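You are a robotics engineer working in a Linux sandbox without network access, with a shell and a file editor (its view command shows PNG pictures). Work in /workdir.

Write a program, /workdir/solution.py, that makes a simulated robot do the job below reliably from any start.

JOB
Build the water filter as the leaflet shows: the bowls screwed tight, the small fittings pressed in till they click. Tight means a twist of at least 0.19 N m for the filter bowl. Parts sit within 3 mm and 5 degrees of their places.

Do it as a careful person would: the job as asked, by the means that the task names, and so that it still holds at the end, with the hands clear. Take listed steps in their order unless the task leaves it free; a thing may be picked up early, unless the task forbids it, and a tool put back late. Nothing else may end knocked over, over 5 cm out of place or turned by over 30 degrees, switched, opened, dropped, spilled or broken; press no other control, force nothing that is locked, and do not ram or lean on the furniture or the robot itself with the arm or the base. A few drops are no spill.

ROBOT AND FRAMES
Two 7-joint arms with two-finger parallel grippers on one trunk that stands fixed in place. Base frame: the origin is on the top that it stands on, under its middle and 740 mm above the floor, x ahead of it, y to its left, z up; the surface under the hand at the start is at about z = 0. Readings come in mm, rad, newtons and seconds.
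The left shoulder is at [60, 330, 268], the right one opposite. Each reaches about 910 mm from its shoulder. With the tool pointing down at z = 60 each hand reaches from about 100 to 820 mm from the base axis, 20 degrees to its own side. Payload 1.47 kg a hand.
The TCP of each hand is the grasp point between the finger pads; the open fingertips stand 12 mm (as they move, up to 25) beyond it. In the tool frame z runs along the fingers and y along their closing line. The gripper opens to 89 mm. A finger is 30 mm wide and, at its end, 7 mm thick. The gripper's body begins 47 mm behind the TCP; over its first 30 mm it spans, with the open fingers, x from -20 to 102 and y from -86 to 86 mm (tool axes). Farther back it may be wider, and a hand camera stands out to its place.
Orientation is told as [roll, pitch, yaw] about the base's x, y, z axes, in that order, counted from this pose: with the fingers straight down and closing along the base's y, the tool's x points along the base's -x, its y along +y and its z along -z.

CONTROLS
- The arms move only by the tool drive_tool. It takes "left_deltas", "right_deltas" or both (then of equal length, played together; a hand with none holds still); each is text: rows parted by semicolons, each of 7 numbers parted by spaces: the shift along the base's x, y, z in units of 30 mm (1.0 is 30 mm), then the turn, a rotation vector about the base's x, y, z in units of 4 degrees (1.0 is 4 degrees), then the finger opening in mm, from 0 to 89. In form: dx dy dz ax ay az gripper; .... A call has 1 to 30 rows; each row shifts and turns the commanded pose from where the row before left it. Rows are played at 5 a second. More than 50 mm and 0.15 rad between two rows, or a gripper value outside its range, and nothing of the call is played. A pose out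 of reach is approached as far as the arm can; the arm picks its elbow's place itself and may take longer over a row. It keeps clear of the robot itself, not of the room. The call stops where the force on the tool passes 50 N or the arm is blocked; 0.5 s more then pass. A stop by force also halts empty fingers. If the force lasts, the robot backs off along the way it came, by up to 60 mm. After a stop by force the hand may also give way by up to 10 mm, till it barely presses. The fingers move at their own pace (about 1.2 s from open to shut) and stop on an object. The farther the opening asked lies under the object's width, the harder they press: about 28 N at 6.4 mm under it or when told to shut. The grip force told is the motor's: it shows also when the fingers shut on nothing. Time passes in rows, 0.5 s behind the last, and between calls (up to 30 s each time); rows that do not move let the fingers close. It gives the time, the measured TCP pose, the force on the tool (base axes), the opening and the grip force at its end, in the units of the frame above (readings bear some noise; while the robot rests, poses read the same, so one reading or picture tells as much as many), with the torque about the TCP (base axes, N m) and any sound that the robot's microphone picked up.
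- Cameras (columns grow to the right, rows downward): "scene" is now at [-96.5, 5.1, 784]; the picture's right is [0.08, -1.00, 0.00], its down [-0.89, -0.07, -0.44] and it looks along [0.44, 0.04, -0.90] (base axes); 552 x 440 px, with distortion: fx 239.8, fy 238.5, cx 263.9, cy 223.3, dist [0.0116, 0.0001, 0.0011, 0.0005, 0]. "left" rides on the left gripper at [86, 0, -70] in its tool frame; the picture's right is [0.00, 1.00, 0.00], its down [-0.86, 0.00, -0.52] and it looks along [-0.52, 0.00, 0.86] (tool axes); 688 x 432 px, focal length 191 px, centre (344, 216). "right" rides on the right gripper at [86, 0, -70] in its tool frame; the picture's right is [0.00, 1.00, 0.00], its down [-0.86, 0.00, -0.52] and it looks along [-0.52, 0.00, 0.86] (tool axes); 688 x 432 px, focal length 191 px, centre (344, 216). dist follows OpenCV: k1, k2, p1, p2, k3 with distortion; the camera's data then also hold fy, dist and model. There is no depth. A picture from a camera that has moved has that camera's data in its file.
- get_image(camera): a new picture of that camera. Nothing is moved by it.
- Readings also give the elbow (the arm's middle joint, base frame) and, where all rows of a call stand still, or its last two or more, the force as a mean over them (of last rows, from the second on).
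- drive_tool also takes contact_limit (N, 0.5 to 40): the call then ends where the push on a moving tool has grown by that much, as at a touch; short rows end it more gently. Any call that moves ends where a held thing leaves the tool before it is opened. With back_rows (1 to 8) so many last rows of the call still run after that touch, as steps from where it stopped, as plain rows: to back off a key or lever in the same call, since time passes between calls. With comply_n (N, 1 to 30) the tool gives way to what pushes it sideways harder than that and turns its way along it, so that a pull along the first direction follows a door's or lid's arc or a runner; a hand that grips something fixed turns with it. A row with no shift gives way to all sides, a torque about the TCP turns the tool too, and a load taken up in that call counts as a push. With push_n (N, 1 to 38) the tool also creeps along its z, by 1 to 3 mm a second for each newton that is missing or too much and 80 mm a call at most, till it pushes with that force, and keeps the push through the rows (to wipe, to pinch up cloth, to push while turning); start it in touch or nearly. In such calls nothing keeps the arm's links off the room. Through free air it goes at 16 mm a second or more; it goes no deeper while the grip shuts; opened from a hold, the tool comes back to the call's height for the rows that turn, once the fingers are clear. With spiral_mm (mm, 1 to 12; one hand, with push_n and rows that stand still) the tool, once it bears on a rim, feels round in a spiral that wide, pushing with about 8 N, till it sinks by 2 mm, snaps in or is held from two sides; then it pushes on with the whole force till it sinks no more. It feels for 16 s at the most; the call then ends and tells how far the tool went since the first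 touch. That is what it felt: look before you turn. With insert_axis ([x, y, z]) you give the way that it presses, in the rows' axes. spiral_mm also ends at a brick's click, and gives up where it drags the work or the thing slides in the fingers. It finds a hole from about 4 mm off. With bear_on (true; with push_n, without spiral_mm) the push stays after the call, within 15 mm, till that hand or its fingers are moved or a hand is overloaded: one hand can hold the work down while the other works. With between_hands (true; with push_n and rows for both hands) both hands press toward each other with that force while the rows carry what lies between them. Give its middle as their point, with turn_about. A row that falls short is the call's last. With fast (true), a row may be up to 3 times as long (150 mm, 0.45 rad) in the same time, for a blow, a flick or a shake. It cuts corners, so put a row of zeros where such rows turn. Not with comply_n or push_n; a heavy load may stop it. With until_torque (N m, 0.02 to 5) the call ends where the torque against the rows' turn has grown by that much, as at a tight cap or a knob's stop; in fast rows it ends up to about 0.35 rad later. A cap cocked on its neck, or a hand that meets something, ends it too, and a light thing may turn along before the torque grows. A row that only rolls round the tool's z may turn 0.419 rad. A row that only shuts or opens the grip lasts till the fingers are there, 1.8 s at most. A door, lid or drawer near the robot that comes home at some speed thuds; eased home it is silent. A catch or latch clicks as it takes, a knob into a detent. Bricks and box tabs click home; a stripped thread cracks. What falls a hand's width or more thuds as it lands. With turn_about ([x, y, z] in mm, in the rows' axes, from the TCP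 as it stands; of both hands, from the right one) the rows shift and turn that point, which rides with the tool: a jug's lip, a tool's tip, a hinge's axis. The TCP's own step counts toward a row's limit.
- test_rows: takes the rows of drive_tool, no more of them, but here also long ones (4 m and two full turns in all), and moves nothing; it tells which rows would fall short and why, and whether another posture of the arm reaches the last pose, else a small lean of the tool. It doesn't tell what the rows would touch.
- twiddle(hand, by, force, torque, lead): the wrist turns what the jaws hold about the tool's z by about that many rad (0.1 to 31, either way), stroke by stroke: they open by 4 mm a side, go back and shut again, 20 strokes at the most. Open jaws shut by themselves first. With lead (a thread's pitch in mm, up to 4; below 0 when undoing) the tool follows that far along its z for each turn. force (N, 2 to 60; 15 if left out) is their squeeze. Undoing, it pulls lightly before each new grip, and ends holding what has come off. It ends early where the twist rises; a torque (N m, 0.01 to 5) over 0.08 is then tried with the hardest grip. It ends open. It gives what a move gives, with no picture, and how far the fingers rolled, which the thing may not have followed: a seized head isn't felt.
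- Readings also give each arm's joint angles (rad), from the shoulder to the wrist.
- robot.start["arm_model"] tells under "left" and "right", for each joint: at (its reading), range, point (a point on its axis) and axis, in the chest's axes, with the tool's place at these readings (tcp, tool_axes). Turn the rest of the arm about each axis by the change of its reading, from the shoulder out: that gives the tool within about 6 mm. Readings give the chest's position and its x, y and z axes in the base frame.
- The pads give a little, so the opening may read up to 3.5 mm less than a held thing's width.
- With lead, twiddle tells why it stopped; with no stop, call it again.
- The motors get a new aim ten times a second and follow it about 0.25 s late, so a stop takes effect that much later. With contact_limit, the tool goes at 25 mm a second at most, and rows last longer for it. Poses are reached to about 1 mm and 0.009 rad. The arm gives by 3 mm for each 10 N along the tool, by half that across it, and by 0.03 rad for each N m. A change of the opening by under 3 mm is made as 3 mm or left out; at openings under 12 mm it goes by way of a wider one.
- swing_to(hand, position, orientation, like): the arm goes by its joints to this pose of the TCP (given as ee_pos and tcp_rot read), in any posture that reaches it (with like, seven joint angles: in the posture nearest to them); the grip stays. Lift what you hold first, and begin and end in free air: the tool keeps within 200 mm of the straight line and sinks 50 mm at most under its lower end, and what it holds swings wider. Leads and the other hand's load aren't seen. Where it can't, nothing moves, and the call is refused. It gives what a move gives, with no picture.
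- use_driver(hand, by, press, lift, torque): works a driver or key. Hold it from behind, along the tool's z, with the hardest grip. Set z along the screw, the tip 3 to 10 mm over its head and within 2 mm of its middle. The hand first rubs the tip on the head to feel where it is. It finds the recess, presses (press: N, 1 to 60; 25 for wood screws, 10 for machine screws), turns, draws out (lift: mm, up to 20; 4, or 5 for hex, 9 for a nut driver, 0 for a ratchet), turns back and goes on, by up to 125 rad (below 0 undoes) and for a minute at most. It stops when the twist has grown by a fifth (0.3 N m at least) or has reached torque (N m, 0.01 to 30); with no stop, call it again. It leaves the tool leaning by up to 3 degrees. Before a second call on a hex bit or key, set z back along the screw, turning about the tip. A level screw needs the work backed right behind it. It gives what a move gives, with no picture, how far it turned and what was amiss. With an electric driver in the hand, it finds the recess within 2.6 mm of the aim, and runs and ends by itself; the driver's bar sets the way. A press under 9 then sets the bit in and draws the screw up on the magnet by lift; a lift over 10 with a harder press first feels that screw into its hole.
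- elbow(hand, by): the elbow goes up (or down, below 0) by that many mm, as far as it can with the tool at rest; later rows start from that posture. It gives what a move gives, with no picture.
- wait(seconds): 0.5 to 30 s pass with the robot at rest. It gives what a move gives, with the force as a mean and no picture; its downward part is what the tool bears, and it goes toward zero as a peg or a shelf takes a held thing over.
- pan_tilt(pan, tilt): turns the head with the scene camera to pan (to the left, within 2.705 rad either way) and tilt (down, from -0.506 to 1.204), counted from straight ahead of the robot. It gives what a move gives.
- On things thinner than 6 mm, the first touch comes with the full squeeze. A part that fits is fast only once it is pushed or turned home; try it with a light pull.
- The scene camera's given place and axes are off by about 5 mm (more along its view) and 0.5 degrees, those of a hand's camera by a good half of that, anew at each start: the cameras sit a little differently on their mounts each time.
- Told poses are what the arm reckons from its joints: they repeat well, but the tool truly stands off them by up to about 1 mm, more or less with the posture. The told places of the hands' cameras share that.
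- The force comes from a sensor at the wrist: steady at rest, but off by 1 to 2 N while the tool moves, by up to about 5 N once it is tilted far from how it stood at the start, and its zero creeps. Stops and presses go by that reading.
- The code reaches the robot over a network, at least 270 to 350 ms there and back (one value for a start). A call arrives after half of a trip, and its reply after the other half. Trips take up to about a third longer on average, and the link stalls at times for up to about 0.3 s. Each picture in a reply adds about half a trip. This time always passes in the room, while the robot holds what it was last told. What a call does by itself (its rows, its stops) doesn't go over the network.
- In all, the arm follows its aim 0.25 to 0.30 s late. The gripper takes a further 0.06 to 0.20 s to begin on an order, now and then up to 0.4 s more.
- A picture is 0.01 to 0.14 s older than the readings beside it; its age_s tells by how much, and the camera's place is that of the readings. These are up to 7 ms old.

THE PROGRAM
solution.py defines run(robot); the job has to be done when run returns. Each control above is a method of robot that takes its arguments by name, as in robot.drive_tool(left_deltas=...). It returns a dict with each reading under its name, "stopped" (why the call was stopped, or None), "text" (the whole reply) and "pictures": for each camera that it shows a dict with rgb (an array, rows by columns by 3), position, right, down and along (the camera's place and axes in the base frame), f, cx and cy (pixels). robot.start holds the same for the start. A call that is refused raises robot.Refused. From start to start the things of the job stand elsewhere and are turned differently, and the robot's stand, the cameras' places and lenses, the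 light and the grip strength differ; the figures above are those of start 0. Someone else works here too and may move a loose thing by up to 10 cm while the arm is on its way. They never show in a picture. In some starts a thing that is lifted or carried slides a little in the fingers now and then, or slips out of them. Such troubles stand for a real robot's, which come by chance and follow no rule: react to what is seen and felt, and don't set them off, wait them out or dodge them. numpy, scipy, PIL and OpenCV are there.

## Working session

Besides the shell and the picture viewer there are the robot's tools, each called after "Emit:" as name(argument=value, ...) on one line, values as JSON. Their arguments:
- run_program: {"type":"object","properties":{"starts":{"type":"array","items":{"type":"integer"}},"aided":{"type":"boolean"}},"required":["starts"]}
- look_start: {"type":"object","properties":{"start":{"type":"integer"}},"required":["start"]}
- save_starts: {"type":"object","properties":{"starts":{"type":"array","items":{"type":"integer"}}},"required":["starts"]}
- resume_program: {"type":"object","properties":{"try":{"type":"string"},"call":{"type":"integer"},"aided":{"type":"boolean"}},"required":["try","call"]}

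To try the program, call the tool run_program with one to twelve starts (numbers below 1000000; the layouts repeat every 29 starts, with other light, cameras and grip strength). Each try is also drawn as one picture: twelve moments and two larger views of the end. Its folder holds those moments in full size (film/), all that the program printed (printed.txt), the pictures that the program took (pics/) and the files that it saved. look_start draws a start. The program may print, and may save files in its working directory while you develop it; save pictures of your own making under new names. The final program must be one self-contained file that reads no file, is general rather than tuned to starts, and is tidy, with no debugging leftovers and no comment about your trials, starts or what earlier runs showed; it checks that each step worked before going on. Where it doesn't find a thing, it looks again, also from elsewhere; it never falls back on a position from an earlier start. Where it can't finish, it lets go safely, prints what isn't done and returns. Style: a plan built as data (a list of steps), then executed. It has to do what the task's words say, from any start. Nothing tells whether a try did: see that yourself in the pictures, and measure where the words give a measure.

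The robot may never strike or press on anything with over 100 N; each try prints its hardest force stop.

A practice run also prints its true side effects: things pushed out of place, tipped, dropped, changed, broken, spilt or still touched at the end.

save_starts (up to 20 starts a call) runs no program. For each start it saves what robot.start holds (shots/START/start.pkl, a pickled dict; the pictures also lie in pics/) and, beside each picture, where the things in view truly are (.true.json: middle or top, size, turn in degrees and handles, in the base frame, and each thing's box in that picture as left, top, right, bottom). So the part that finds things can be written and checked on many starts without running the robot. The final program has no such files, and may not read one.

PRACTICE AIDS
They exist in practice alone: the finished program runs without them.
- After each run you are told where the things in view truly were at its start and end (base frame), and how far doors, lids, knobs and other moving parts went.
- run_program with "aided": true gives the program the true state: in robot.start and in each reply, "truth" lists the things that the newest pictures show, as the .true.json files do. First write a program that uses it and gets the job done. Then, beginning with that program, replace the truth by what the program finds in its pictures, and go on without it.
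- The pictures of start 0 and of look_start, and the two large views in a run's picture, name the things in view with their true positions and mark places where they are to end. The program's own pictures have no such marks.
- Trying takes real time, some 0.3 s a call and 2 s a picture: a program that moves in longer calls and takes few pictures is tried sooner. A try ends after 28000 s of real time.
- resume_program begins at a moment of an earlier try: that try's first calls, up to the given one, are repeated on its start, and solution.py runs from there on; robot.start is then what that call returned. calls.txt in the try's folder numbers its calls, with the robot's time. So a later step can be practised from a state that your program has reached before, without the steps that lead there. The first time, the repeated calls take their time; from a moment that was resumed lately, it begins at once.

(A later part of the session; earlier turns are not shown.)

```bash
cd /workdir && cat src/a_geom.py src/b_robot.py src/c_parts.py
```

```text
"""Assembles the water filter of the leaflet with two arms and their hand cameras.

Lengths are in mm and angles in rad. A pose is a 4x4 matrix in the robot's base frame. A part's own frame has its
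origin at its foot and z along the axis on which it is mounted.
"""
import re
from collections import namedtuple
from contextlib import suppress
from dataclasses import dataclass, field
from functools import cache
from itertools import islice, product

import cv2
import numpy as np
from scipy.sparse.csgraph import dijkstra
from scipy.spatial.transform import Rotation

cv2.setNumThreads(1)

HANDS = ("left", "right")
X, Y, Z = np.eye(3)
DEG = np.pi / 180
GREY, BEIGE, STEEL, WHITE, BLACK, BLUE, RED, GREEN, ORANGE, CHROME, GLASS = range(11)
UNKNOWN = -1


class Trouble(Exception):
    """An action did not work out; the step looks again and starts over."""


# ---------------------------------------------------------------------------------------------------- geometry

def unit(v):
    v = np.asarray(v, float)
    return v / np.maximum(np.linalg.norm(v, axis=-1, keepdims=True), 1e-12)


def cross(a, b):
    return a[..., [1, 2, 0]] * b[..., [2, 0, 1]] - a[..., [2, 0, 1]] * b[..., [1, 2, 0]]


def rot(vector):
    return Rotation.from_rotvec(vector).as_matrix()


def rotvec(matrix):
    return Rotation.from_matrix(matrix).as_rotvec()


def pose(place=(0, 0, 0), turn=np.eye(3)):
    place, turn = np.asarray(place, float), np.asarray(turn, float)
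    out = np.zeros(np.broadcast_shapes(place.shape[:-1], turn.shape[:-2]) + (4, 4))
    out[..., :3, :3], out[..., :3, 3], out[..., 3, 3] = turn, place, 1
    return out


def inverse(frame):
    back = np.swapaxes(frame[..., :3, :3], -1, -2)
    return pose(-(back @ frame[..., :3, 3:])[..., 0], back)


def apply(frame, points):
    """Points (n, 3) of a frame, or of each of many frames, in the parent's axes."""
    return np.asarray(points, float) @ np.swapaxes(frame[..., :3, :3], -1, -2) + frame[..., None, :3, 3]


def shifted(frame, by):
    out = frame.copy()
    out[..., :3, 3] += by
    return out


def turned(frame, vector, about):
    """The frame turned by a rotation vector about a point."""
    turn = rot(vector)
    return pose(about + turn @ (frame[:3, 3] - about), turn @ frame[:3, :3])


def angle_between(a, b):
    return float(np.arccos(np.clip(unit(a) @ unit(b), -1, 1)))


def axes_along(z, x=X):
    """A rotation whose third column is z and whose first is as near to x as can be."""
    z = unit(z)
    if abs(z @ unit(x)) > 0.999:
        x = Y if abs(z[1]) < 0.9 else X
    y = unit(cross(z, np.asarray(x, float)))
    return np.column_stack([cross(y, z), y, z])


def line_of_poses(start, end, step=25.0, turn_step=0.11):
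    """Evenly spaced poses after start up to end."""
    turn, way = rotvec(end[:3, :3] @ start[:3, :3].T), end[:3, 3] - start[:3, 3]
    count = max(1, int(np.ceil(max(np.linalg.norm(way) / step, np.linalg.norm(turn) / turn_step))))
    share = np.arange(1, count + 1)[:, None] / count
    return pose(start[:3, 3] + share * way, rot(share * turn) @ start[:3, :3])


def through(poses, **steps):
    """The poses along straight legs from the first to the last."""
    return np.concatenate([line_of_poses(a, b, **steps) for a, b in zip(poses, poses[1:])])


def least_turn(a, b):
    """The rotation vector that takes one direction to another by the shortest way."""
    return unit(cross(a, b)) * angle_between(a, b)


class Solids:
    """A set of cylinders and boxes, each with a frame at its middle, half sizes, a bore radius and a colour."""

    def __init__(self, frames=(), halves=(), round_=(), bores=(), colours=()):
        self.frames = np.reshape(frames, (-1, 4, 4)).astype(float)
        self.halves = np.reshape(halves, (-1, 3)).astype(float)
        self.round = np.asarray(round_, bool)
        self.bores = np.asarray(bores, float)
        self.colours = np.asarray(colours, int)

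    def _fields(self):
        return self.frames, self.halves, self.round, self.bores, self.colours

    def __len__(self):
        return len(self.frames)

    def __add__(self, other):
        return Solids(*(np.concatenate(pair) for pair in zip(self._fields(), other._fields())))

    def __getitem__(self, which):
        return Solids(*(values[which] for values in self._fields()))

    def at(self, frame):
        return Solids(frame @ self.frames, *self._fields()[1:])

    def grown(self, by):
        return Solids(self.frames, np.maximum(self.halves + by, 0.1), *self._fields()[2:])

    def painted(self, colour):
        """The solids in another colour, glass left as it is."""
        return Solids(*self._fields()[:4], np.where(self.colours == GLASS, GLASS, colour))

    def _depths(self, relative, points, which=slice(None)):
        """Signed distances (k, n) of points from solids, bores left aside, given the points' frame in each solid's."""
        rows = relative[:, :3].transpose(1, 0, 2).reshape(-1, 4).astype(np.float32)
        x, y, z = np.abs(rows[:, :3] @ np.transpose(points).astype(np.float32) + rows[:, 3:]).reshape(3, len(relative), len(points))
        half, is_round = self.halves[which].T[..., None].astype(np.float32), self.round[which]
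        x[is_round], y[is_round] = np.sqrt(x[is_round] ** 2 + y[is_round] ** 2), -1e4
        x, y, z = x - half[0], y - half[1], z - half[2]
        inside = np.minimum(np.maximum(np.maximum(x, y), z), 0)
        return np.sqrt(np.maximum(x, 0) ** 2 + np.maximum(y, 0) ** 2 + np.maximum(z, 0) ** 2) + inside

    def distance(self, points, enough=60.0):
        """How far each point (..., 3) lies from the nearest solid, capped at enough."""
        flat, back = np.reshape(points, (-1, 3)), inverse(self.frames)
        out = np.full(len(flat), enough)
        for first in range(0, len(flat), 1000):
            some = flat[first:first + 1000]
            middle = some.mean(0)
            near = self._depths(back, [middle])[:, 0] < np.linalg.norm(some - middle, axis=1).max() + enough
            out[first:first + 1000] = self._depths(back[near], some, near).min(0, initial=enough)
        return out.reshape(np.shape(points)[:-1])

    def clearance(self, frames, clusters, enough):
        """The least gap, capped at enough, between the solids and a body of clustered balls, at each of its poses."""
        out, back = np.full(len(frames), enough), inverse(self.frames)
        for middle, span, balls in clusters:
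            free = np.flatnonzero(out > 0)
            solids, poses = np.nonzero(self._depths(back, apply(frames[free], [middle])[:, 0]) < span + out[free])
            for first in range(0, len(poses), 800):
                which, some = solids[first:first + 800], free[poses[first:first + 800]]
                np.minimum.at(out, some, (self._depths(back[which] @ frames[some], balls[:, :3], which) - balls[:, 3]).min(1))
        return out

    def cast(self, origin, rays):
        """Where each ray first enters a solid, in lengths of the ray, and that solid's number (inf and -1 for none)."""
        heading, offsets = unit(rays.mean(0)), self.frames[:, :3, 3] - origin
        ranges, sizes = np.linalg.norm(offsets, axis=1) + 1e-9, np.linalg.norm(self.halves, axis=1)
        cone = np.arccos(min((unit(rays) @ heading).min(), 1)) + np.arcsin(np.minimum(sizes / ranges, 1))
        numbers = np.flatnonzero((ranges < sizes) | (np.arccos(np.clip(offsets @ heading / ranges, -1, 1)) < cone))
        if not len(numbers):
            return np.full(len(rays), np.inf), np.full(len(rays), -1)
        near = self[numbers]
        o = apply(inverse(near.frames), [origin]).reshape(1, -1, 3)
        d = (rays @ near.frames[:, :3, :3].transpose(1, 0, 2).reshape(3, -1)).reshape(len(rays), -1, 3)
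        d[np.abs(d) < 1e-9] = 1e-9
        middle, half = -o / d, near.halves / np.abs(d)
        enter, leave = (np.moveaxis(bound, 2, 0) for bound in (middle - half, middle + half))
        enter, leave = np.maximum(np.maximum(*enter[:2]), enter[2]), np.minimum(np.minimum(*leave[:2]), leave[2])
        a = d[..., 0] ** 2 + d[..., 1] ** 2
        b = (o[..., 0] * d[..., 0] + o[..., 1] * d[..., 1]) / a
        c = o[..., 0] ** 2 + o[..., 1] ** 2
        root = np.sqrt(np.maximum(b * b - (c - near.halves[:, 0] ** 2) / a, 0))
        enter = np.where(near.round, np.maximum(enter, -b - root), enter)
        leave = np.where(near.round, np.minimum(leave, -b + root), leave)
        root = np.sqrt(np.maximum(b * b - (c - near.bores ** 2) / a, 0))
        enter = np.where((near.bores > 0) & (np.abs(enter + b) < root), root - b, enter)
        enter = np.where((enter < leave) & (enter > 0), enter, np.inf)
        depth = enter.min(1)
        return depth, np.where(np.isfinite(depth), numbers[enter.argmin(1)], -1)

    def outline(self, eye, spacing):
        """Points along the edges and the flanks as seen from the eye, and their directions."""
        points, ways = [], []
        for frame, half, is_round, bore in zip(self.frames, self.halves + 0.03, self.round, self.bores):
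            own, lines = [], []
            if is_round:
                for radius in (half[0], bore - 0.03)[:1 + (bore > 0)]:
                    around = np.linspace(0, 2 * np.pi, max(8, int(2 * np.pi * radius / spacing)), endpoint=False)
                    ring = np.column_stack([np.cos(around), np.sin(around), 0 * around])
                    own += [(radius * ring + z * Z, ring[:, [1, 0, 2]] * (-1, 1, 0)) for z in (-half[2], half[2])]
                x, y, _ = (eye - frame[:3, 3]) @ frame[:3, :3]
                if np.hypot(x, y) > half[0]:
                    flanks = np.arctan2(y, x) + np.array([-1, 1]) * np.arccos(half[0] / np.hypot(x, y))
                    lines = [(half[0] * np.array([np.cos(a), np.sin(a), 0]), 2) for a in flanks]
            else:
                lines = [(half * np.roll((0, a, b), k), k) for k in range(3) for a in (-1, 1) for b in (-1, 1)]
            for middle, k in lines:
                count = min(int(2 * half[k] / spacing + 0.5), 50)
                way = np.tile(np.eye(3)[k], (count, 1))
                own.append((middle + way * half[k] * ((2 * np.arange(count)[:, None] + 1) / max(count, 1) - 1), way))
            points.append(apply(frame, np.concatenate([pair[0] for pair in own])))
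            ways.append(np.concatenate([pair[1] for pair in own]) @ frame[:3, :3].T)
        return np.concatenate(points), np.concatenate(ways)

    def beads(self):
        """Balls (n, 4) strung along the axes of the cylinders."""
        return np.array([(*(frame[:3, 3] + z * frame[:3, 2]), half[0]) for frame, half in zip(self.frames, self.halves)
                         for z in np.linspace(-half[2], half[2], int(1.6 * half[2] / half[0]) + 2)])

    def skin(self, spacing):
        """Points about spacing apart over the surfaces."""
        points = []
        for frame, half, is_round in zip(self.frames, self.halves, self.round):
            ticks = [np.linspace(-h, h, int(np.ceil(2 * h / spacing)) + 1) for h in half]
            if is_round:
                around = np.linspace(0, 2 * np.pi, max(8, int(2 * np.pi * half[0] / spacing)), endpoint=False)
                own = [(half[0] * np.cos(a), half[0] * np.sin(a), z) for a in around for z in ticks[2]]
                own += [(0, 0, -half[2]), (0, 0, half[2])]
            else:
                grid = np.stack(np.meshgrid(*ticks), -1).reshape(-1, 3)
                own = grid[(np.abs(grid) > half - 1e-6).any(1)]
            points.append(apply(frame, own))
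        return np.concatenate(points)


def clustered(points, radii=0.0, size=55.0):
    """Balls sorted into neighbourhoods (middle, radius, balls), those farthest along z first."""
    balls = np.column_stack([points, np.broadcast_to(radii, len(points))]).astype(np.float32)
    cells = np.unique((points[:, ::-1] + (0, 0, size / 2)) // size, axis=0, return_inverse=True)[1].ravel()
    groups = [balls[cells == cell] for cell in range(cells.max(), -1, -1)]
    middles = [(group.max(0) + group.min(0))[:3] / 2 for group in groups]
    return [(middle, (np.linalg.norm(group[:, :3] - middle, axis=1) + group[:, 3]).max(), group) for middle, group in zip(middles, groups)]


def rod(start, end, radius, colour=UNKNOWN, bore=0.0):
    start, end = np.asarray(start, float), np.asarray(end, float)
    half = (radius, radius, np.linalg.norm(end - start) / 2)
    return Solids(pose((start + end) / 2, axes_along(end - start)), half, [True], [bore], [colour])


def post(low, high, radius, colour=UNKNOWN, bore=0.0, at=(0, 0)):
    return rod((*at, low), (*at, high), radius, colour, bore)


def block(xs, ys, zs, colour=UNKNOWN):
    spans = np.array([xs, ys, zs], float)
    return Solids(pose(spans.mean(1)), np.abs(spans[:, 1] - spans[:, 0]) / 2, [False], [0], [colour])


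def slab(half_x, half_y, zs, corner, colour):
    """A block with rounded corners."""
    x, y = half_x - corner, half_y - corner
    return joined([block((-half_x, half_x), (-y, y), zs, colour), block((-x, x), (-half_y, half_y), zs, colour)]
                  + [post(*zs, corner, colour, at=(a * x, b * y)) for a in (-1, 1) for b in (-1, 1)])


def joined(pieces):
    return sum(pieces, Solids())


def note(*a, **k): pass  # DEV


# ---------------------------------------------------------------------------------------------------- the robot's build

TOOL_DOWN = np.diag([-1.0, 1.0, -1.0])
OPEN = 89.0
CAMERA_MOUNT = pose((86, 0, -70), np.column_stack([Y, (-0.85592, 0, -0.51712), (-0.51712, 0, 0.85592)]))
MAST = post(0, 45, 52) + block((-75, 65), (-30, 30), (45, 160)) + rod((0, 0, 150), (-110, 0, 800), 38)

# Balls (link, x, y, z, radius) that cover the right arm standing straight up; the left one is its mirror image.
ARM_BALLS = np.array([
    (0, 0, 0, 265, 56), (1, 0, 70, 268, 58), (1, 0, 80, 320, 55), (1, 0, 65, 375, 55), (1, 0, 20, 410, 55),
    (1, 0, 0, 460, 52), (2, 10, 0, 510, 54), (2, 52, 15, 561, 54), (3, 52, -65, 561, 52), (3, 20, -70, 610, 52),
    (3, -15, -55, 655, 52), (3, -25, -10, 690, 50), (3, -25, 0, 735, 46), (4, -25, 0, 780, 46), (4, -25, -25, 820, 48),
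    (4, -25, -52, 860, 46), (4, -25, -55, 903, 46), (5, -25, 0, 903, 48), (5, -63, 0, 903, 48), (5, -101, 0, 895, 46),
    (5, -65, 0, 935, 44), (5, -101, 0, 940, 45), (5, -101, 0, 980, 43)], float)
UPPER_ARM, FOREARM, WRIST = ARM_BALLS[:, 0] <= 2, ARM_BALLS[:, 0] >= 4, ARM_BALLS[:, 0] >= 5
SEEDS = np.array([(side * a, -0.5, -side * b, 2.1, -side * c, 1.3, 0) for side in (-1, 1) for a, b, c in
                  ((0.1, 0.1, 0), (0.6, 0.5, 0.3), (1.3, 0.9, 0.7), (0.3, 0.9, -0.8), (0, 0, 1.6))])
# The hand out to the side and the shoulder's bulge turned away from the work.
PARKED = np.array([-2.7, -0.1, 1.0, 1.95, 0.1, 1.55, 0])
# Balls (x, y, z, radius) that cover a gripper at any opening, in the tool frame.
HAND_BALLS = np.array([(0, 0, 0, 30), (0, 0, -130, 50), (92, 0, -75, 27), (55, 0, -106, 18), (-38, 0, -102, 37)]
                      + [(x, side * y, z, radius) for side in (-1, 1) for x, y, z, radius in
                         ((12, 51, 11, 16), (-12, 51, 11, 16), (0, 52, -15, 24), (0, 66, -48, 28), (0, 36, -90, 44))], float)
< truncated lines 307-354 >
...MOUNT[:3, :3] @ rot(Z * np.pi / 2)))])


@cache
def hand_body(shut, wide):
    """Clustered balls over the gripper as its fingers move between two openings, with an allowance round the palm."""
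    tips, palm, beads = pads(shut).skin(10.0), PALM.skin(17.0), finger_links(wide).beads()
    tips, palm = np.vstack([pads(wide).skin(10.0), tips[tips[:, 2] > fingertip(shut) - 1]]), palm[PALM.distance(palm) > -0.5]
    return (clustered(np.vstack([tips, beads[:, :3]]), np.r_[np.zeros(len(tips)), beads[:, 3] + 2], 70.0)
            + clustered(palm, 7.0, 110.0))


class Arm:
    """Kinematics of one arm, for many postures (n, 7) at once."""

    def __init__(self, model, chest):
        self.zero = np.array(model["at"])
        self.low, self.high = np.array(model["range"]).T
        self.points = apply(chest, model["point"])
        self.axes = unit(np.array(model["axis"]) @ chest[:3, :3].T)
        self.tool = chest @ pose(model["tcp"], np.array(model["tool_axes"]).T)
        self.foot = self.points[0] * (1, 1, 0)
        self.column = post(0, 250, 54, at=self.foot[:2]) + post(0, 45, 66, at=self.foot[:2])
        self.guard = joined(post(*size, at=self.foot[:2]) for size in ((0, 250, 54), (0, 115, 60), (35, 90, 66)))
        self.skews = np.array([cross(axis, np.eye(3)).T for axis in self.axes])
        self.ball_links = ARM_BALLS[:, 0].astype(int)
        back = inverse(self.links(np.zeros((1, 7)))[0])[self.ball_links]
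        upright = ARM_BALLS[:, 1:4] * (1, np.sign(self.axes[0, 2]), 1) + self.foot
        self.ball_places = apply(back, upright[:, None])[:, 0]

    def links(self, joints):
        """How each link is displaced (n, 7, 4, 4) from the model's posture."""
        by = (joints - self.zero)[..., None, None]
        turns = np.eye(3) + np.sin(by) * self.skews + (1 - np.cos(by)) * (self.skews @ self.skews)
        frames = pose(self.points - (turns @ self.points[..., None])[..., 0], turns)
        for k in range(1, 7):
            frames[:, k] = frames[:, k - 1] @ frames[:, k]
        return frames

    def tools(self, joints):
        return self.links(joints)[:, 6] @ self.tool

    def balls(self, joints):
        frames = self.links(joints)[:, self.ball_links]
        return (frames[..., :3, :3] @ self.ball_places[..., None])[..., 0] + frames[..., :3, 3]

    def solids(self, joints):
        """The arm and its gripper in one posture, roughly."""
        middles = np.vstack([self.balls(joints[None])[0], apply(self.tools(joints[None])[0], HAND_BALLS[:, :3])])
        radii = np.r_[ARM_BALLS[:, 4], HAND_BALLS[:, 3]]
        return Solids(pose(middles), radii[:, None] * (1, 1, 0.85), radii > 0, 0 * radii, 0 * radii + UNKNOWN)

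    def clearance(self, joints, obstacles, with_hand=False):
        """For each posture, how far the arm, and the gripper if asked, keep from the obstacles and from each other."""
        balls, tools = self.balls(joints), self.tools(joints)
        gaps = (obstacles.distance(np.swapaxes(balls[:, ~UPPER_ARM], 0, 1), 110.0).T - ARM_BALLS[~UPPER_ARM, 4]).min(1)
        if with_hand:
            gaps = np.minimum(gaps, hand_clearance(tools, obstacles))
        outer, radii = np.concatenate([balls[:, WRIST], apply(tools, HAND_BALLS[:, :3])], 1), np.r_[ARM_BALLS[WRIST, 4], HAND_BALLS[:, 3]]
        apart = np.linalg.norm(outer[:, :, None] - balls[:, None, UPPER_ARM], axis=3) - radii[:, None] - ARM_BALLS[UPPER_ARM, 4]
        return np.minimum(gaps, apart.min((1, 2)) - 3)

    def _correction(self, joints, targets):
        """The least change of the joints that takes the tool to the targets, and how far off it is in mm."""
        frames = self.links(joints)
        tool = frames[:, 6] @ self.tool
        axes = (frames[..., :3, :3] @ self.axes[..., None])[..., 0]
        points = (frames[..., :3, :3] @ self.points[..., None])[..., 0] + frames[..., :3, 3]
        rates = np.concatenate([cross(axes, tool[:, None, :3, 3] - points) / 300, axes], 2)
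        left = targets[..., :3, :3] @ np.swapaxes(tool[:, :3, :3], 1, 2)
        sine = (left[:, [2, 0, 1], [1, 2, 0]] - left[:, [1, 2, 0], [2, 0, 1]]) / 2
        angle = np.arctan2(np.linalg.norm(sine, axis=1), (np.trace(left, axis1=1, axis2=2) - 1) / 2)
        error = np.concatenate([(targets[..., :3, 3] - tool[:, :3, 3]) / 300, unit(sine) * angle[:, None]], 1)
        gram = np.swapaxes(rates, 1, 2) @ rates + 1e-4 * np.eye(6)
        return (rates @ np.linalg.solve(gram, error[..., None]))[..., 0], 300 * np.linalg.norm(error, axis=1)

    def room(self, joints):
        """The least distance of any joint from its stops."""
        return np.minimum(joints - self.low, self.high - joints).min(-1)

    def postures(self, targets):
        """Postures, with the elbow swung to various sides, that reach the targets, and the number of each one's target."""
        which = np.repeat(np.arange(len(targets)), len(SEEDS))
        aims, joints = np.asarray(targets)[which], np.tile(SEEDS, (len(targets), 1))
        reach = aims[:, :3, 3] - 200 * aims[:, :3, 2] - self.foot
        joints[:, 0] += np.arctan2(reach[:, 1], reach[:, 0]) * self.axes[0, 2]
        errors = np.full(len(joints), np.inf)
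        for _ in range(24):
            busy = errors > 0.5
            if not busy.any():
                break
            some = joints[busy]
            seen = np.einsum("ni,nij->nj", aims[busy, :3, 0], self.tools(some)[:, :3, :2])
            some[:, 6] += np.arctan2(seen[:, 1], seen[:, 0]) * np.sign(self.axes[6] @ self.tool[:3, 2])
            change, errors[busy] = self._correction(some, aims[busy])
            some += change * np.minimum(1, 0.4 / np.maximum(np.abs(change).max(1, keepdims=True), 1e-9))
            some[:, :6] = np.clip(some[:, :6], self.low[:6] + 0.15, self.high[:6] - 0.15)
            joints[busy] = some
        joints[:, 6] = (joints[:, 6] + np.pi) % (2 * np.pi) - np.pi
        found = (errors < 1) & (self.room(joints) > 0.08)
        return joints[found], which[found]

    def follow(self, joints, path):
        """The postures (n, m, 7) that the arm passes along m poses, and whether it can follow from each start."""
        passed, fine = [], np.ones(len(joints), bool)
        for target in path:
            before = joints
            for _ in range(2):
                change, error = self._correction(joints, target)
                joints = joints + np.clip(change, -0.5, 0.5)
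            room = self.room(joints)
            fine &= (error < 12) & (np.abs(joints - before).max(1) < 0.45)
            fine &= (room > 0.06) | (room >= self.room(before) - 1e-3)
            passed.append(joints)
            if not fine.any():
                break
        return np.stack(passed, 1), fine

    def awkwardness(self, wrists):
        """A quick guess at the strain from where the wrist is."""
        near, far = np.linalg.norm((wrists - self.foot)[..., :2], axis=-1), np.linalg.norm(wrists - self.foot - 268 * Z, axis=-1)
        return (np.interp(near, (140, 210, 250, 350), (2.0, 1.0, 0.5, 0.0), left=np.inf)
                + np.interp(far, (660, 715), (0.0, 0.6), right=np.inf))

    def strain(self, joints):
        """How awkward postures are: near their stops, or with the elbow swung far over."""
        cramped = np.maximum(0.5 - self.room(joints), 0) * 4
        return cramped + 0.25 * np.abs(joints[..., 2]) + 0.15 * np.abs(joints[..., 4]) + np.maximum(-joints[..., 1] - 1.2, 0)


def arms_of(readings):
    chest = pose(readings["chest position"], np.array(readings["chest axes"]).T)
    return {hand: Arm(readings["arm_model"][hand], chest) for hand in HANDS}


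# ---------------------------------------------------------------------------------------------------- the things

UPRIGHT, UPSIDE_DOWN = np.eye(3), rot(np.pi * X)
ON_SIDE, ON_OTHER_SIDE = rot(np.pi / 2 * X), rot(-np.pi / 2 * X)


def cartridge_shape(colour):
    return post(0, 72.2, 17.4, colour)


def spout_shape():
    course = [(0, 0, 38)] + [(26 * (np.cos(a) - 1), 0, 103 + 26 * np.sin(a)) for a in np.linspace(0, np.pi, 7)]
    return joined([rod(a, b, 4.7, CHROME) for a, b in zip(course, course[1:])]
                  + [post(0.5, 14, 4.3, CHROME), post(14, 35, 9.7, CHROME), post(35, 38, 7.2, CHROME)])


BOWL_SHAPE = (post(80.3, 95, 27.9, BLUE) + post(95, 97.2, 25.8, BLUE) + post(0, 14, 28, BLUE, bore=25.8)
              + post(14, 80.3, 27, GLASS, bore=25.8))
STOPPER_SHAPE = post(13.9, 31, 9, RED) + post(31, 31.8, 7.9, RED) + post(1, 13.9, 4.35, RED)
ELBOW_SHAPE = joined([post(13.9, 37.4, 7.7, BLUE), post(37.4, 39.6, 5.3, BLUE), rod((0, 0, 30.2), (-23.8, 0, 30.2), 7.7, BLUE),
                      rod((-23.8, 0, 30.2), (-27.6, 0, 30.2), 6.6, WHITE), post(0.7, 13.9, 4.1, WHITE)])
KNOB_SHAPE = post(0, 18.3, 12.7, GREEN)

SEATS = {WHITE: (0, 88), BLACK: (0, 3), ORANGE: (0, -82)}
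RED_SOCKET, BLUE_SOCKET, SPOUT_SOCKET, KNOB_SHAFT = (-22, 142), (22, 142), (22, -140), (-22, -140)
BASE_FEATURES = joined(
    [post(32, 32.3, 14.7, RED, at=RED_SOCKET), post(32, 32.3, 14.7, BLUE, at=BLUE_SOCKET),
     post(32, 35, 10.5, at=KNOB_SHAFT), post(35, 50, 3, at=KNOB_SHAFT)]
    + [post(32, 48.4, 10.1, WHITE, at=place) for place in (RED_SOCKET, BLUE_SOCKET, SPOUT_SOCKET)]
    + [post(32, 44.1, 22.2, WHITE, at=place) + post(44.1, 44.5, 21.3, colour, at=place) + post(44, 60, 7.2, WHITE, at=place)
       for colour, place in SEATS.items()])
BASE_SHAPE = BASE_FEATURES + slab(47.9, 164.9, (0, 31.7), 17, STEEL)
BASE_BULK = BASE_FEATURES + block((-48, 48), (-165, 165), (0, 32))
BASE_MARKS = BASE_FEATURES[np.isin(BASE_FEATURES.colours, (RED, BLUE, BLACK, ORANGE))]

HOLDERS = ((-60, 286), (60, 275.5), (95, -85))
HOLDER_POSTS = joined(post(8, 24, 10, BEIGE, at=place) for place in HOLDERS)
BOARD_SHAPE = slab(129.8, 329.5, (0, 8), 16, BEIGE) + HOLDER_POSTS
BOARD_BULK = block((-130, 130), (-330, 330), (-8, 8))
LEAFLET_SHAPE = block((0, 1), (-210, 210), (0, 297), WHITE).at(pose(4 * Z, rot(30 * DEG * Y)))
LEAFLET_BULK = LEAFLET_SHAPE + block((130, 195), (-210, 210), (0, 260))
WALL = block((400, 500), (-900, 900), (0, 900))
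TABLE = block((-300, 900), (-900, 900), (-100, 0), GREY)


# Groups (colour, points, weight) of points that show a colour, or do not; the search goes by the anchor.
Pattern = namedtuple("Pattern", "groups anchor")
LEAFLET_PATTERN = Pattern([(WHITE, np.array([(x, y, 5) for x in (7, 13, 19) for y in range(-200, 201, 25)]), 1.0),
                           (WHITE, np.linspace((-7, -200, 3), (-7, 200, 3), 21), -1.0),
                           (WHITE, np.array([(8, -219, 5), (8, 219, 5)]), -0.15)], np.array([7, 0, 5]))


def pattern_of(shape):
    groups, colours = [], [colour for colour in dict.fromkeys(shape.colours) if colour not in (GLASS, UNKNOWN)]
    for colour in colours:
        own = shape[shape.colours == colour]
        spacing = np.sqrt((own.halves[:, 0] * own.halves[:, 1:].sum(1)).sum() / 5)
        outer = own.grown(8).skin(1.5 * spacing)
        groups += [(colour, own.grown(-2).skin(spacing), 1 / len(colours)),
                   (colour, outer[own.distance(outer) > 6], -0.7 / len(colours))]
    return Pattern(groups, shape.frames[0, :3, 3])


def yawed(turn, count, span=2 * np.pi):
    """A turn swung about the vertical to evenly spaced headings."""
    return rot((np.arange(count) - count // 2)[:, None] * span / count * Z) @ turn


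# Where the pads may press: a line through the part, the way the jaws close, the width there, how far the part
# reaches beside the line, how much of the line the pads must cover, how unwelcome the hold is, and the side from
# which the part would hide its own foot from the camera.
Hold = namedtuple("Hold", "start end closing width depth needed toll blind", defaults=[0.0, np.zeros(3)])


@dataclass(eq=False)
class Kind:
    """A sort of part: its shape, the ways in which it can rest on a flat top, and where it can be held."""
    shape: Solids
    rests: np.ndarray
    holds: list
    fits_holder: bool = False
    reversible: bool = False
    sure: float = 0.75

    def __post_init__(self):
        self.skin, self.pattern = self.shape.skin(3.0), pattern_of(self.shape)
        self.centre = np.average(self.shape.frames[:, :3, 3], 0, self.shape.halves.prod(1))
        self.body, self.middle = clustered(self.shape.skin(9.0)), (self.skin.max(0) + self.skin.min(0)) / 2
        self.round = np.abs(self.shape.frames[:, :2, 3]).max() < 1

    def lowest(self, turn):
        """How far the lowest point lies above the origin when the part is turned so."""
        frames, halves = self.shape.frames, self.shape.halves
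        upright = np.abs(frames[:, :3, 2] @ turn[2])
        return (frames[:, :3, 3] @ turn[2] - halves[:, 2] * upright - halves[:, 0] * np.sqrt(np.maximum(1 - upright ** 2, 0))).min()

    def resting(self, turn, spot):
        """The pose in which the part, turned so, rests with its middle over a spot."""
        return pose(spot - (*(turn[:2] @ self.middle), self.lowest(turn)), turn)

    def alike(self, frame):
        """The poses in which the part fills the same space."""
        if not self.round:
            return frame[None]
        turn = axes_along(frame[:3, 2], cross(Z, frame[:3, 2]) if abs(frame[2, 2]) < 0.9 else X)
        ends = [np.eye(4)] + [turned(np.eye(4), np.pi * Y, self.middle)] * self.reversible
        return np.concatenate([pose(frame[:3, 3], turn) @ end @ pose(turn=yawed(UPRIGHT, 24)) for end in ends])


ROLLED, FLAT = yawed(ON_SIDE, 24), np.concatenate([yawed(ON_SIDE, 24), yawed(ON_OTHER_SIDE, 24)])
CARTRIDGES = {colour: Kind(cartridge_shape(colour), np.concatenate([[UPRIGHT], ROLLED[:12]]),
                           [Hold(2 * Z, 70 * Z, X, 35.0, 17.4, 19), Hold((-16, 0, 36), (16, 0, 36), Z, 72.5, 17.4, 19, 1.0)],
                           reversible=True) for colour in SEATS}
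BOWL = Kind(BOWL_SHAPE, np.concatenate([[UPRIGHT, UPSIDE_DOWN], yawed(ON_SIDE, 36)]), [Hold(2 * Z, 95 * Z, X, 56.0, 24, 22)])
STOPPER = Kind(STOPPER_SHAPE, np.concatenate([[UPSIDE_DOWN], ROLLED]), [Hold(14 * Z, 31.5 * Z, X, 18.5, 9.3, 9), Hold(1 * Z, 13 * Z, X, 9.0, 9.3, 7, 0.8),
                                                                      Hold((-4, 0, 16.4), (4, 0, 16.4), Z, 31.0, 9.3, 7, 0.8)], fits_holder=True)
ELBOW = Kind(ELBOW_SHAPE, FLAT, [Hold((-10, 0, 24), (-10, 0, 36.5), X, 35.5, 7.8, 8), Hold((-3, 0, 22), (-3, 0, 37), Y, 15.5, 12, 12),
                                 Hold((-4, 0, 20), (4, 0, 20), Z, 39.0, 7.8, 7, 0.4), Hold((0, 0, 14), (0, 0, 21), X, 15.5, 7.8, 4, 0.6),
                                 Hold((-23, 0, 30.2), (-10, 0, 30.2), Z, 15.5, 7.8, 8, 0.6)], fits_holder=True)
KNOB = Kind(KNOB_SHAPE, np.concatenate([[UPRIGHT, UPSIDE_DOWN], ROLLED[::2]]), [Hold(1 * Z, 18 * Z, X, 25.5, 12.8, 9)])
SPOUT = Kind(spout_shape(), np.concatenate([yawed(ON_SIDE, 48), yawed(ON_OTHER_SIDE, 48)]),
             [Hold((-5, 0, 93), (-5, 0, 121), Y, 9.5, 15, 22, blind=-X), Hold(42 * Z, 95 * Z, X, 9.5, 6.5, 7, 0.3)], fits_holder=True, sure=0.5)
```

```bash
cd /workdir && sed -n 20,75p src/b_robot.py
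```

```text
# Balls (x, y, z, radius) that cover a gripper at any opening, in the tool frame.
HAND_BALLS = np.array([(0, 0, 0, 30), (0, 0, -130, 50), (92, 0, -75, 27), (55, 0, -106, 18), (-38, 0, -102, 37)]
                      + [(x, side * y, z, radius) for side in (-1, 1) for x, y, z, radius in
                         ((12, 51, 11, 16), (-12, 51, 11, 16), (0, 52, -15, 24), (0, 66, -48, 28), (0, 36, -90, 44))], float)
# The robot will not bring its parts nearer to each other than this.
KEEP_CLEAR = 13.0


def hand_clearance(tools, obstacles):
    """How far the gripper, at any opening, keeps from the obstacles at each of its poses."""
    return (obstacles.distance(apply(tools, HAND_BALLS[:, :3]), 110.0) - HAND_BALLS[:, 3]).min(-1)


def tool_turn(roll=0.0, pitch=0.0, yaw=0.0):
    return Rotation.from_euler("xyz", [roll, pitch, yaw]).as_matrix() @ TOOL_DOWN


def fingertip(gap):
    """How far the fingertips stand beyond the TCP at this opening."""
    return np.sqrt(55.0 ** 2 - (gap / 2 - 9) ** 2) - 29.9


def pads(gap):
    """The ends of the fingers in the tool frame."""
    tip, half = fingertip(gap), gap / 2
    return joined(block((-15, 15), (side * half, side * (half + 7.5)), (tip - 38, tip), BLACK)
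                  + block((-11, 11), (side * (half + 7), side * (half + 13)), (tip - 40, tip - 9), BLACK) for side in (-1, 1))


def finger_links(gap):
    tip, half = fingertip(gap), gap / 2
    crank = np.arcsin((half - 9) / 55) + 0.41
    pieces = []
    for side in (-1, 1):
        root, bend = (0, side * (half + 11), tip - 44), (0, side * (half + 22), tip - 56)
        knee = (0, side * (35 + 50 * np.sin(crank)), -91 + 50 * np.cos(crank))
        pieces += [rod(np.add(root, 17 * X), np.subtract(root, 17 * X), 8, BLACK), rod(root, (0, side * 20, -76), 9, BLACK),
                   rod(root, bend, 8, BLACK), rod(bend, knee, 8, BLACK), rod(knee, (0, side * 35, -91), 8, BLACK)]
    return joined(pieces)


def fingers(gap):
    return pads(gap) + finger_links(gap)


# The open fingertips as the hand's camera sees them; they tell where the camera truly sits.
OPEN_TIPS = joined(block((-13.27, 13.27), (side * 44.21, side * 46.21), (-25, 10.83), BLACK)
                   + block((-14.44, 14.44), (side * 46.21, side * 52.65), (-26, 12.25), BLACK)
                   + block((-14.44, 14.44), (side * 50.21, side * 53.56), (-26, 0), BLACK) for side in (-1, 1))
PALM = joined([block((-20, 20), (-50, 50), (-80, -47)), block((-29, 29), (-51, 51), (-115, -70)), post(-160, -105, 43),
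               block((-57, -28), (-19, 19), (-135, -79)), rod((82, 0, -88), (34, 0, -120), 8),
               block((-14, 14), (-16, 16), (-26, 0)).at(pose((85, 0, -69), CAMERA_MOUNT[:3, :3] @ rot(Z * np.pi / 2)))])


@cache
def hand_body(shut, wide):
```

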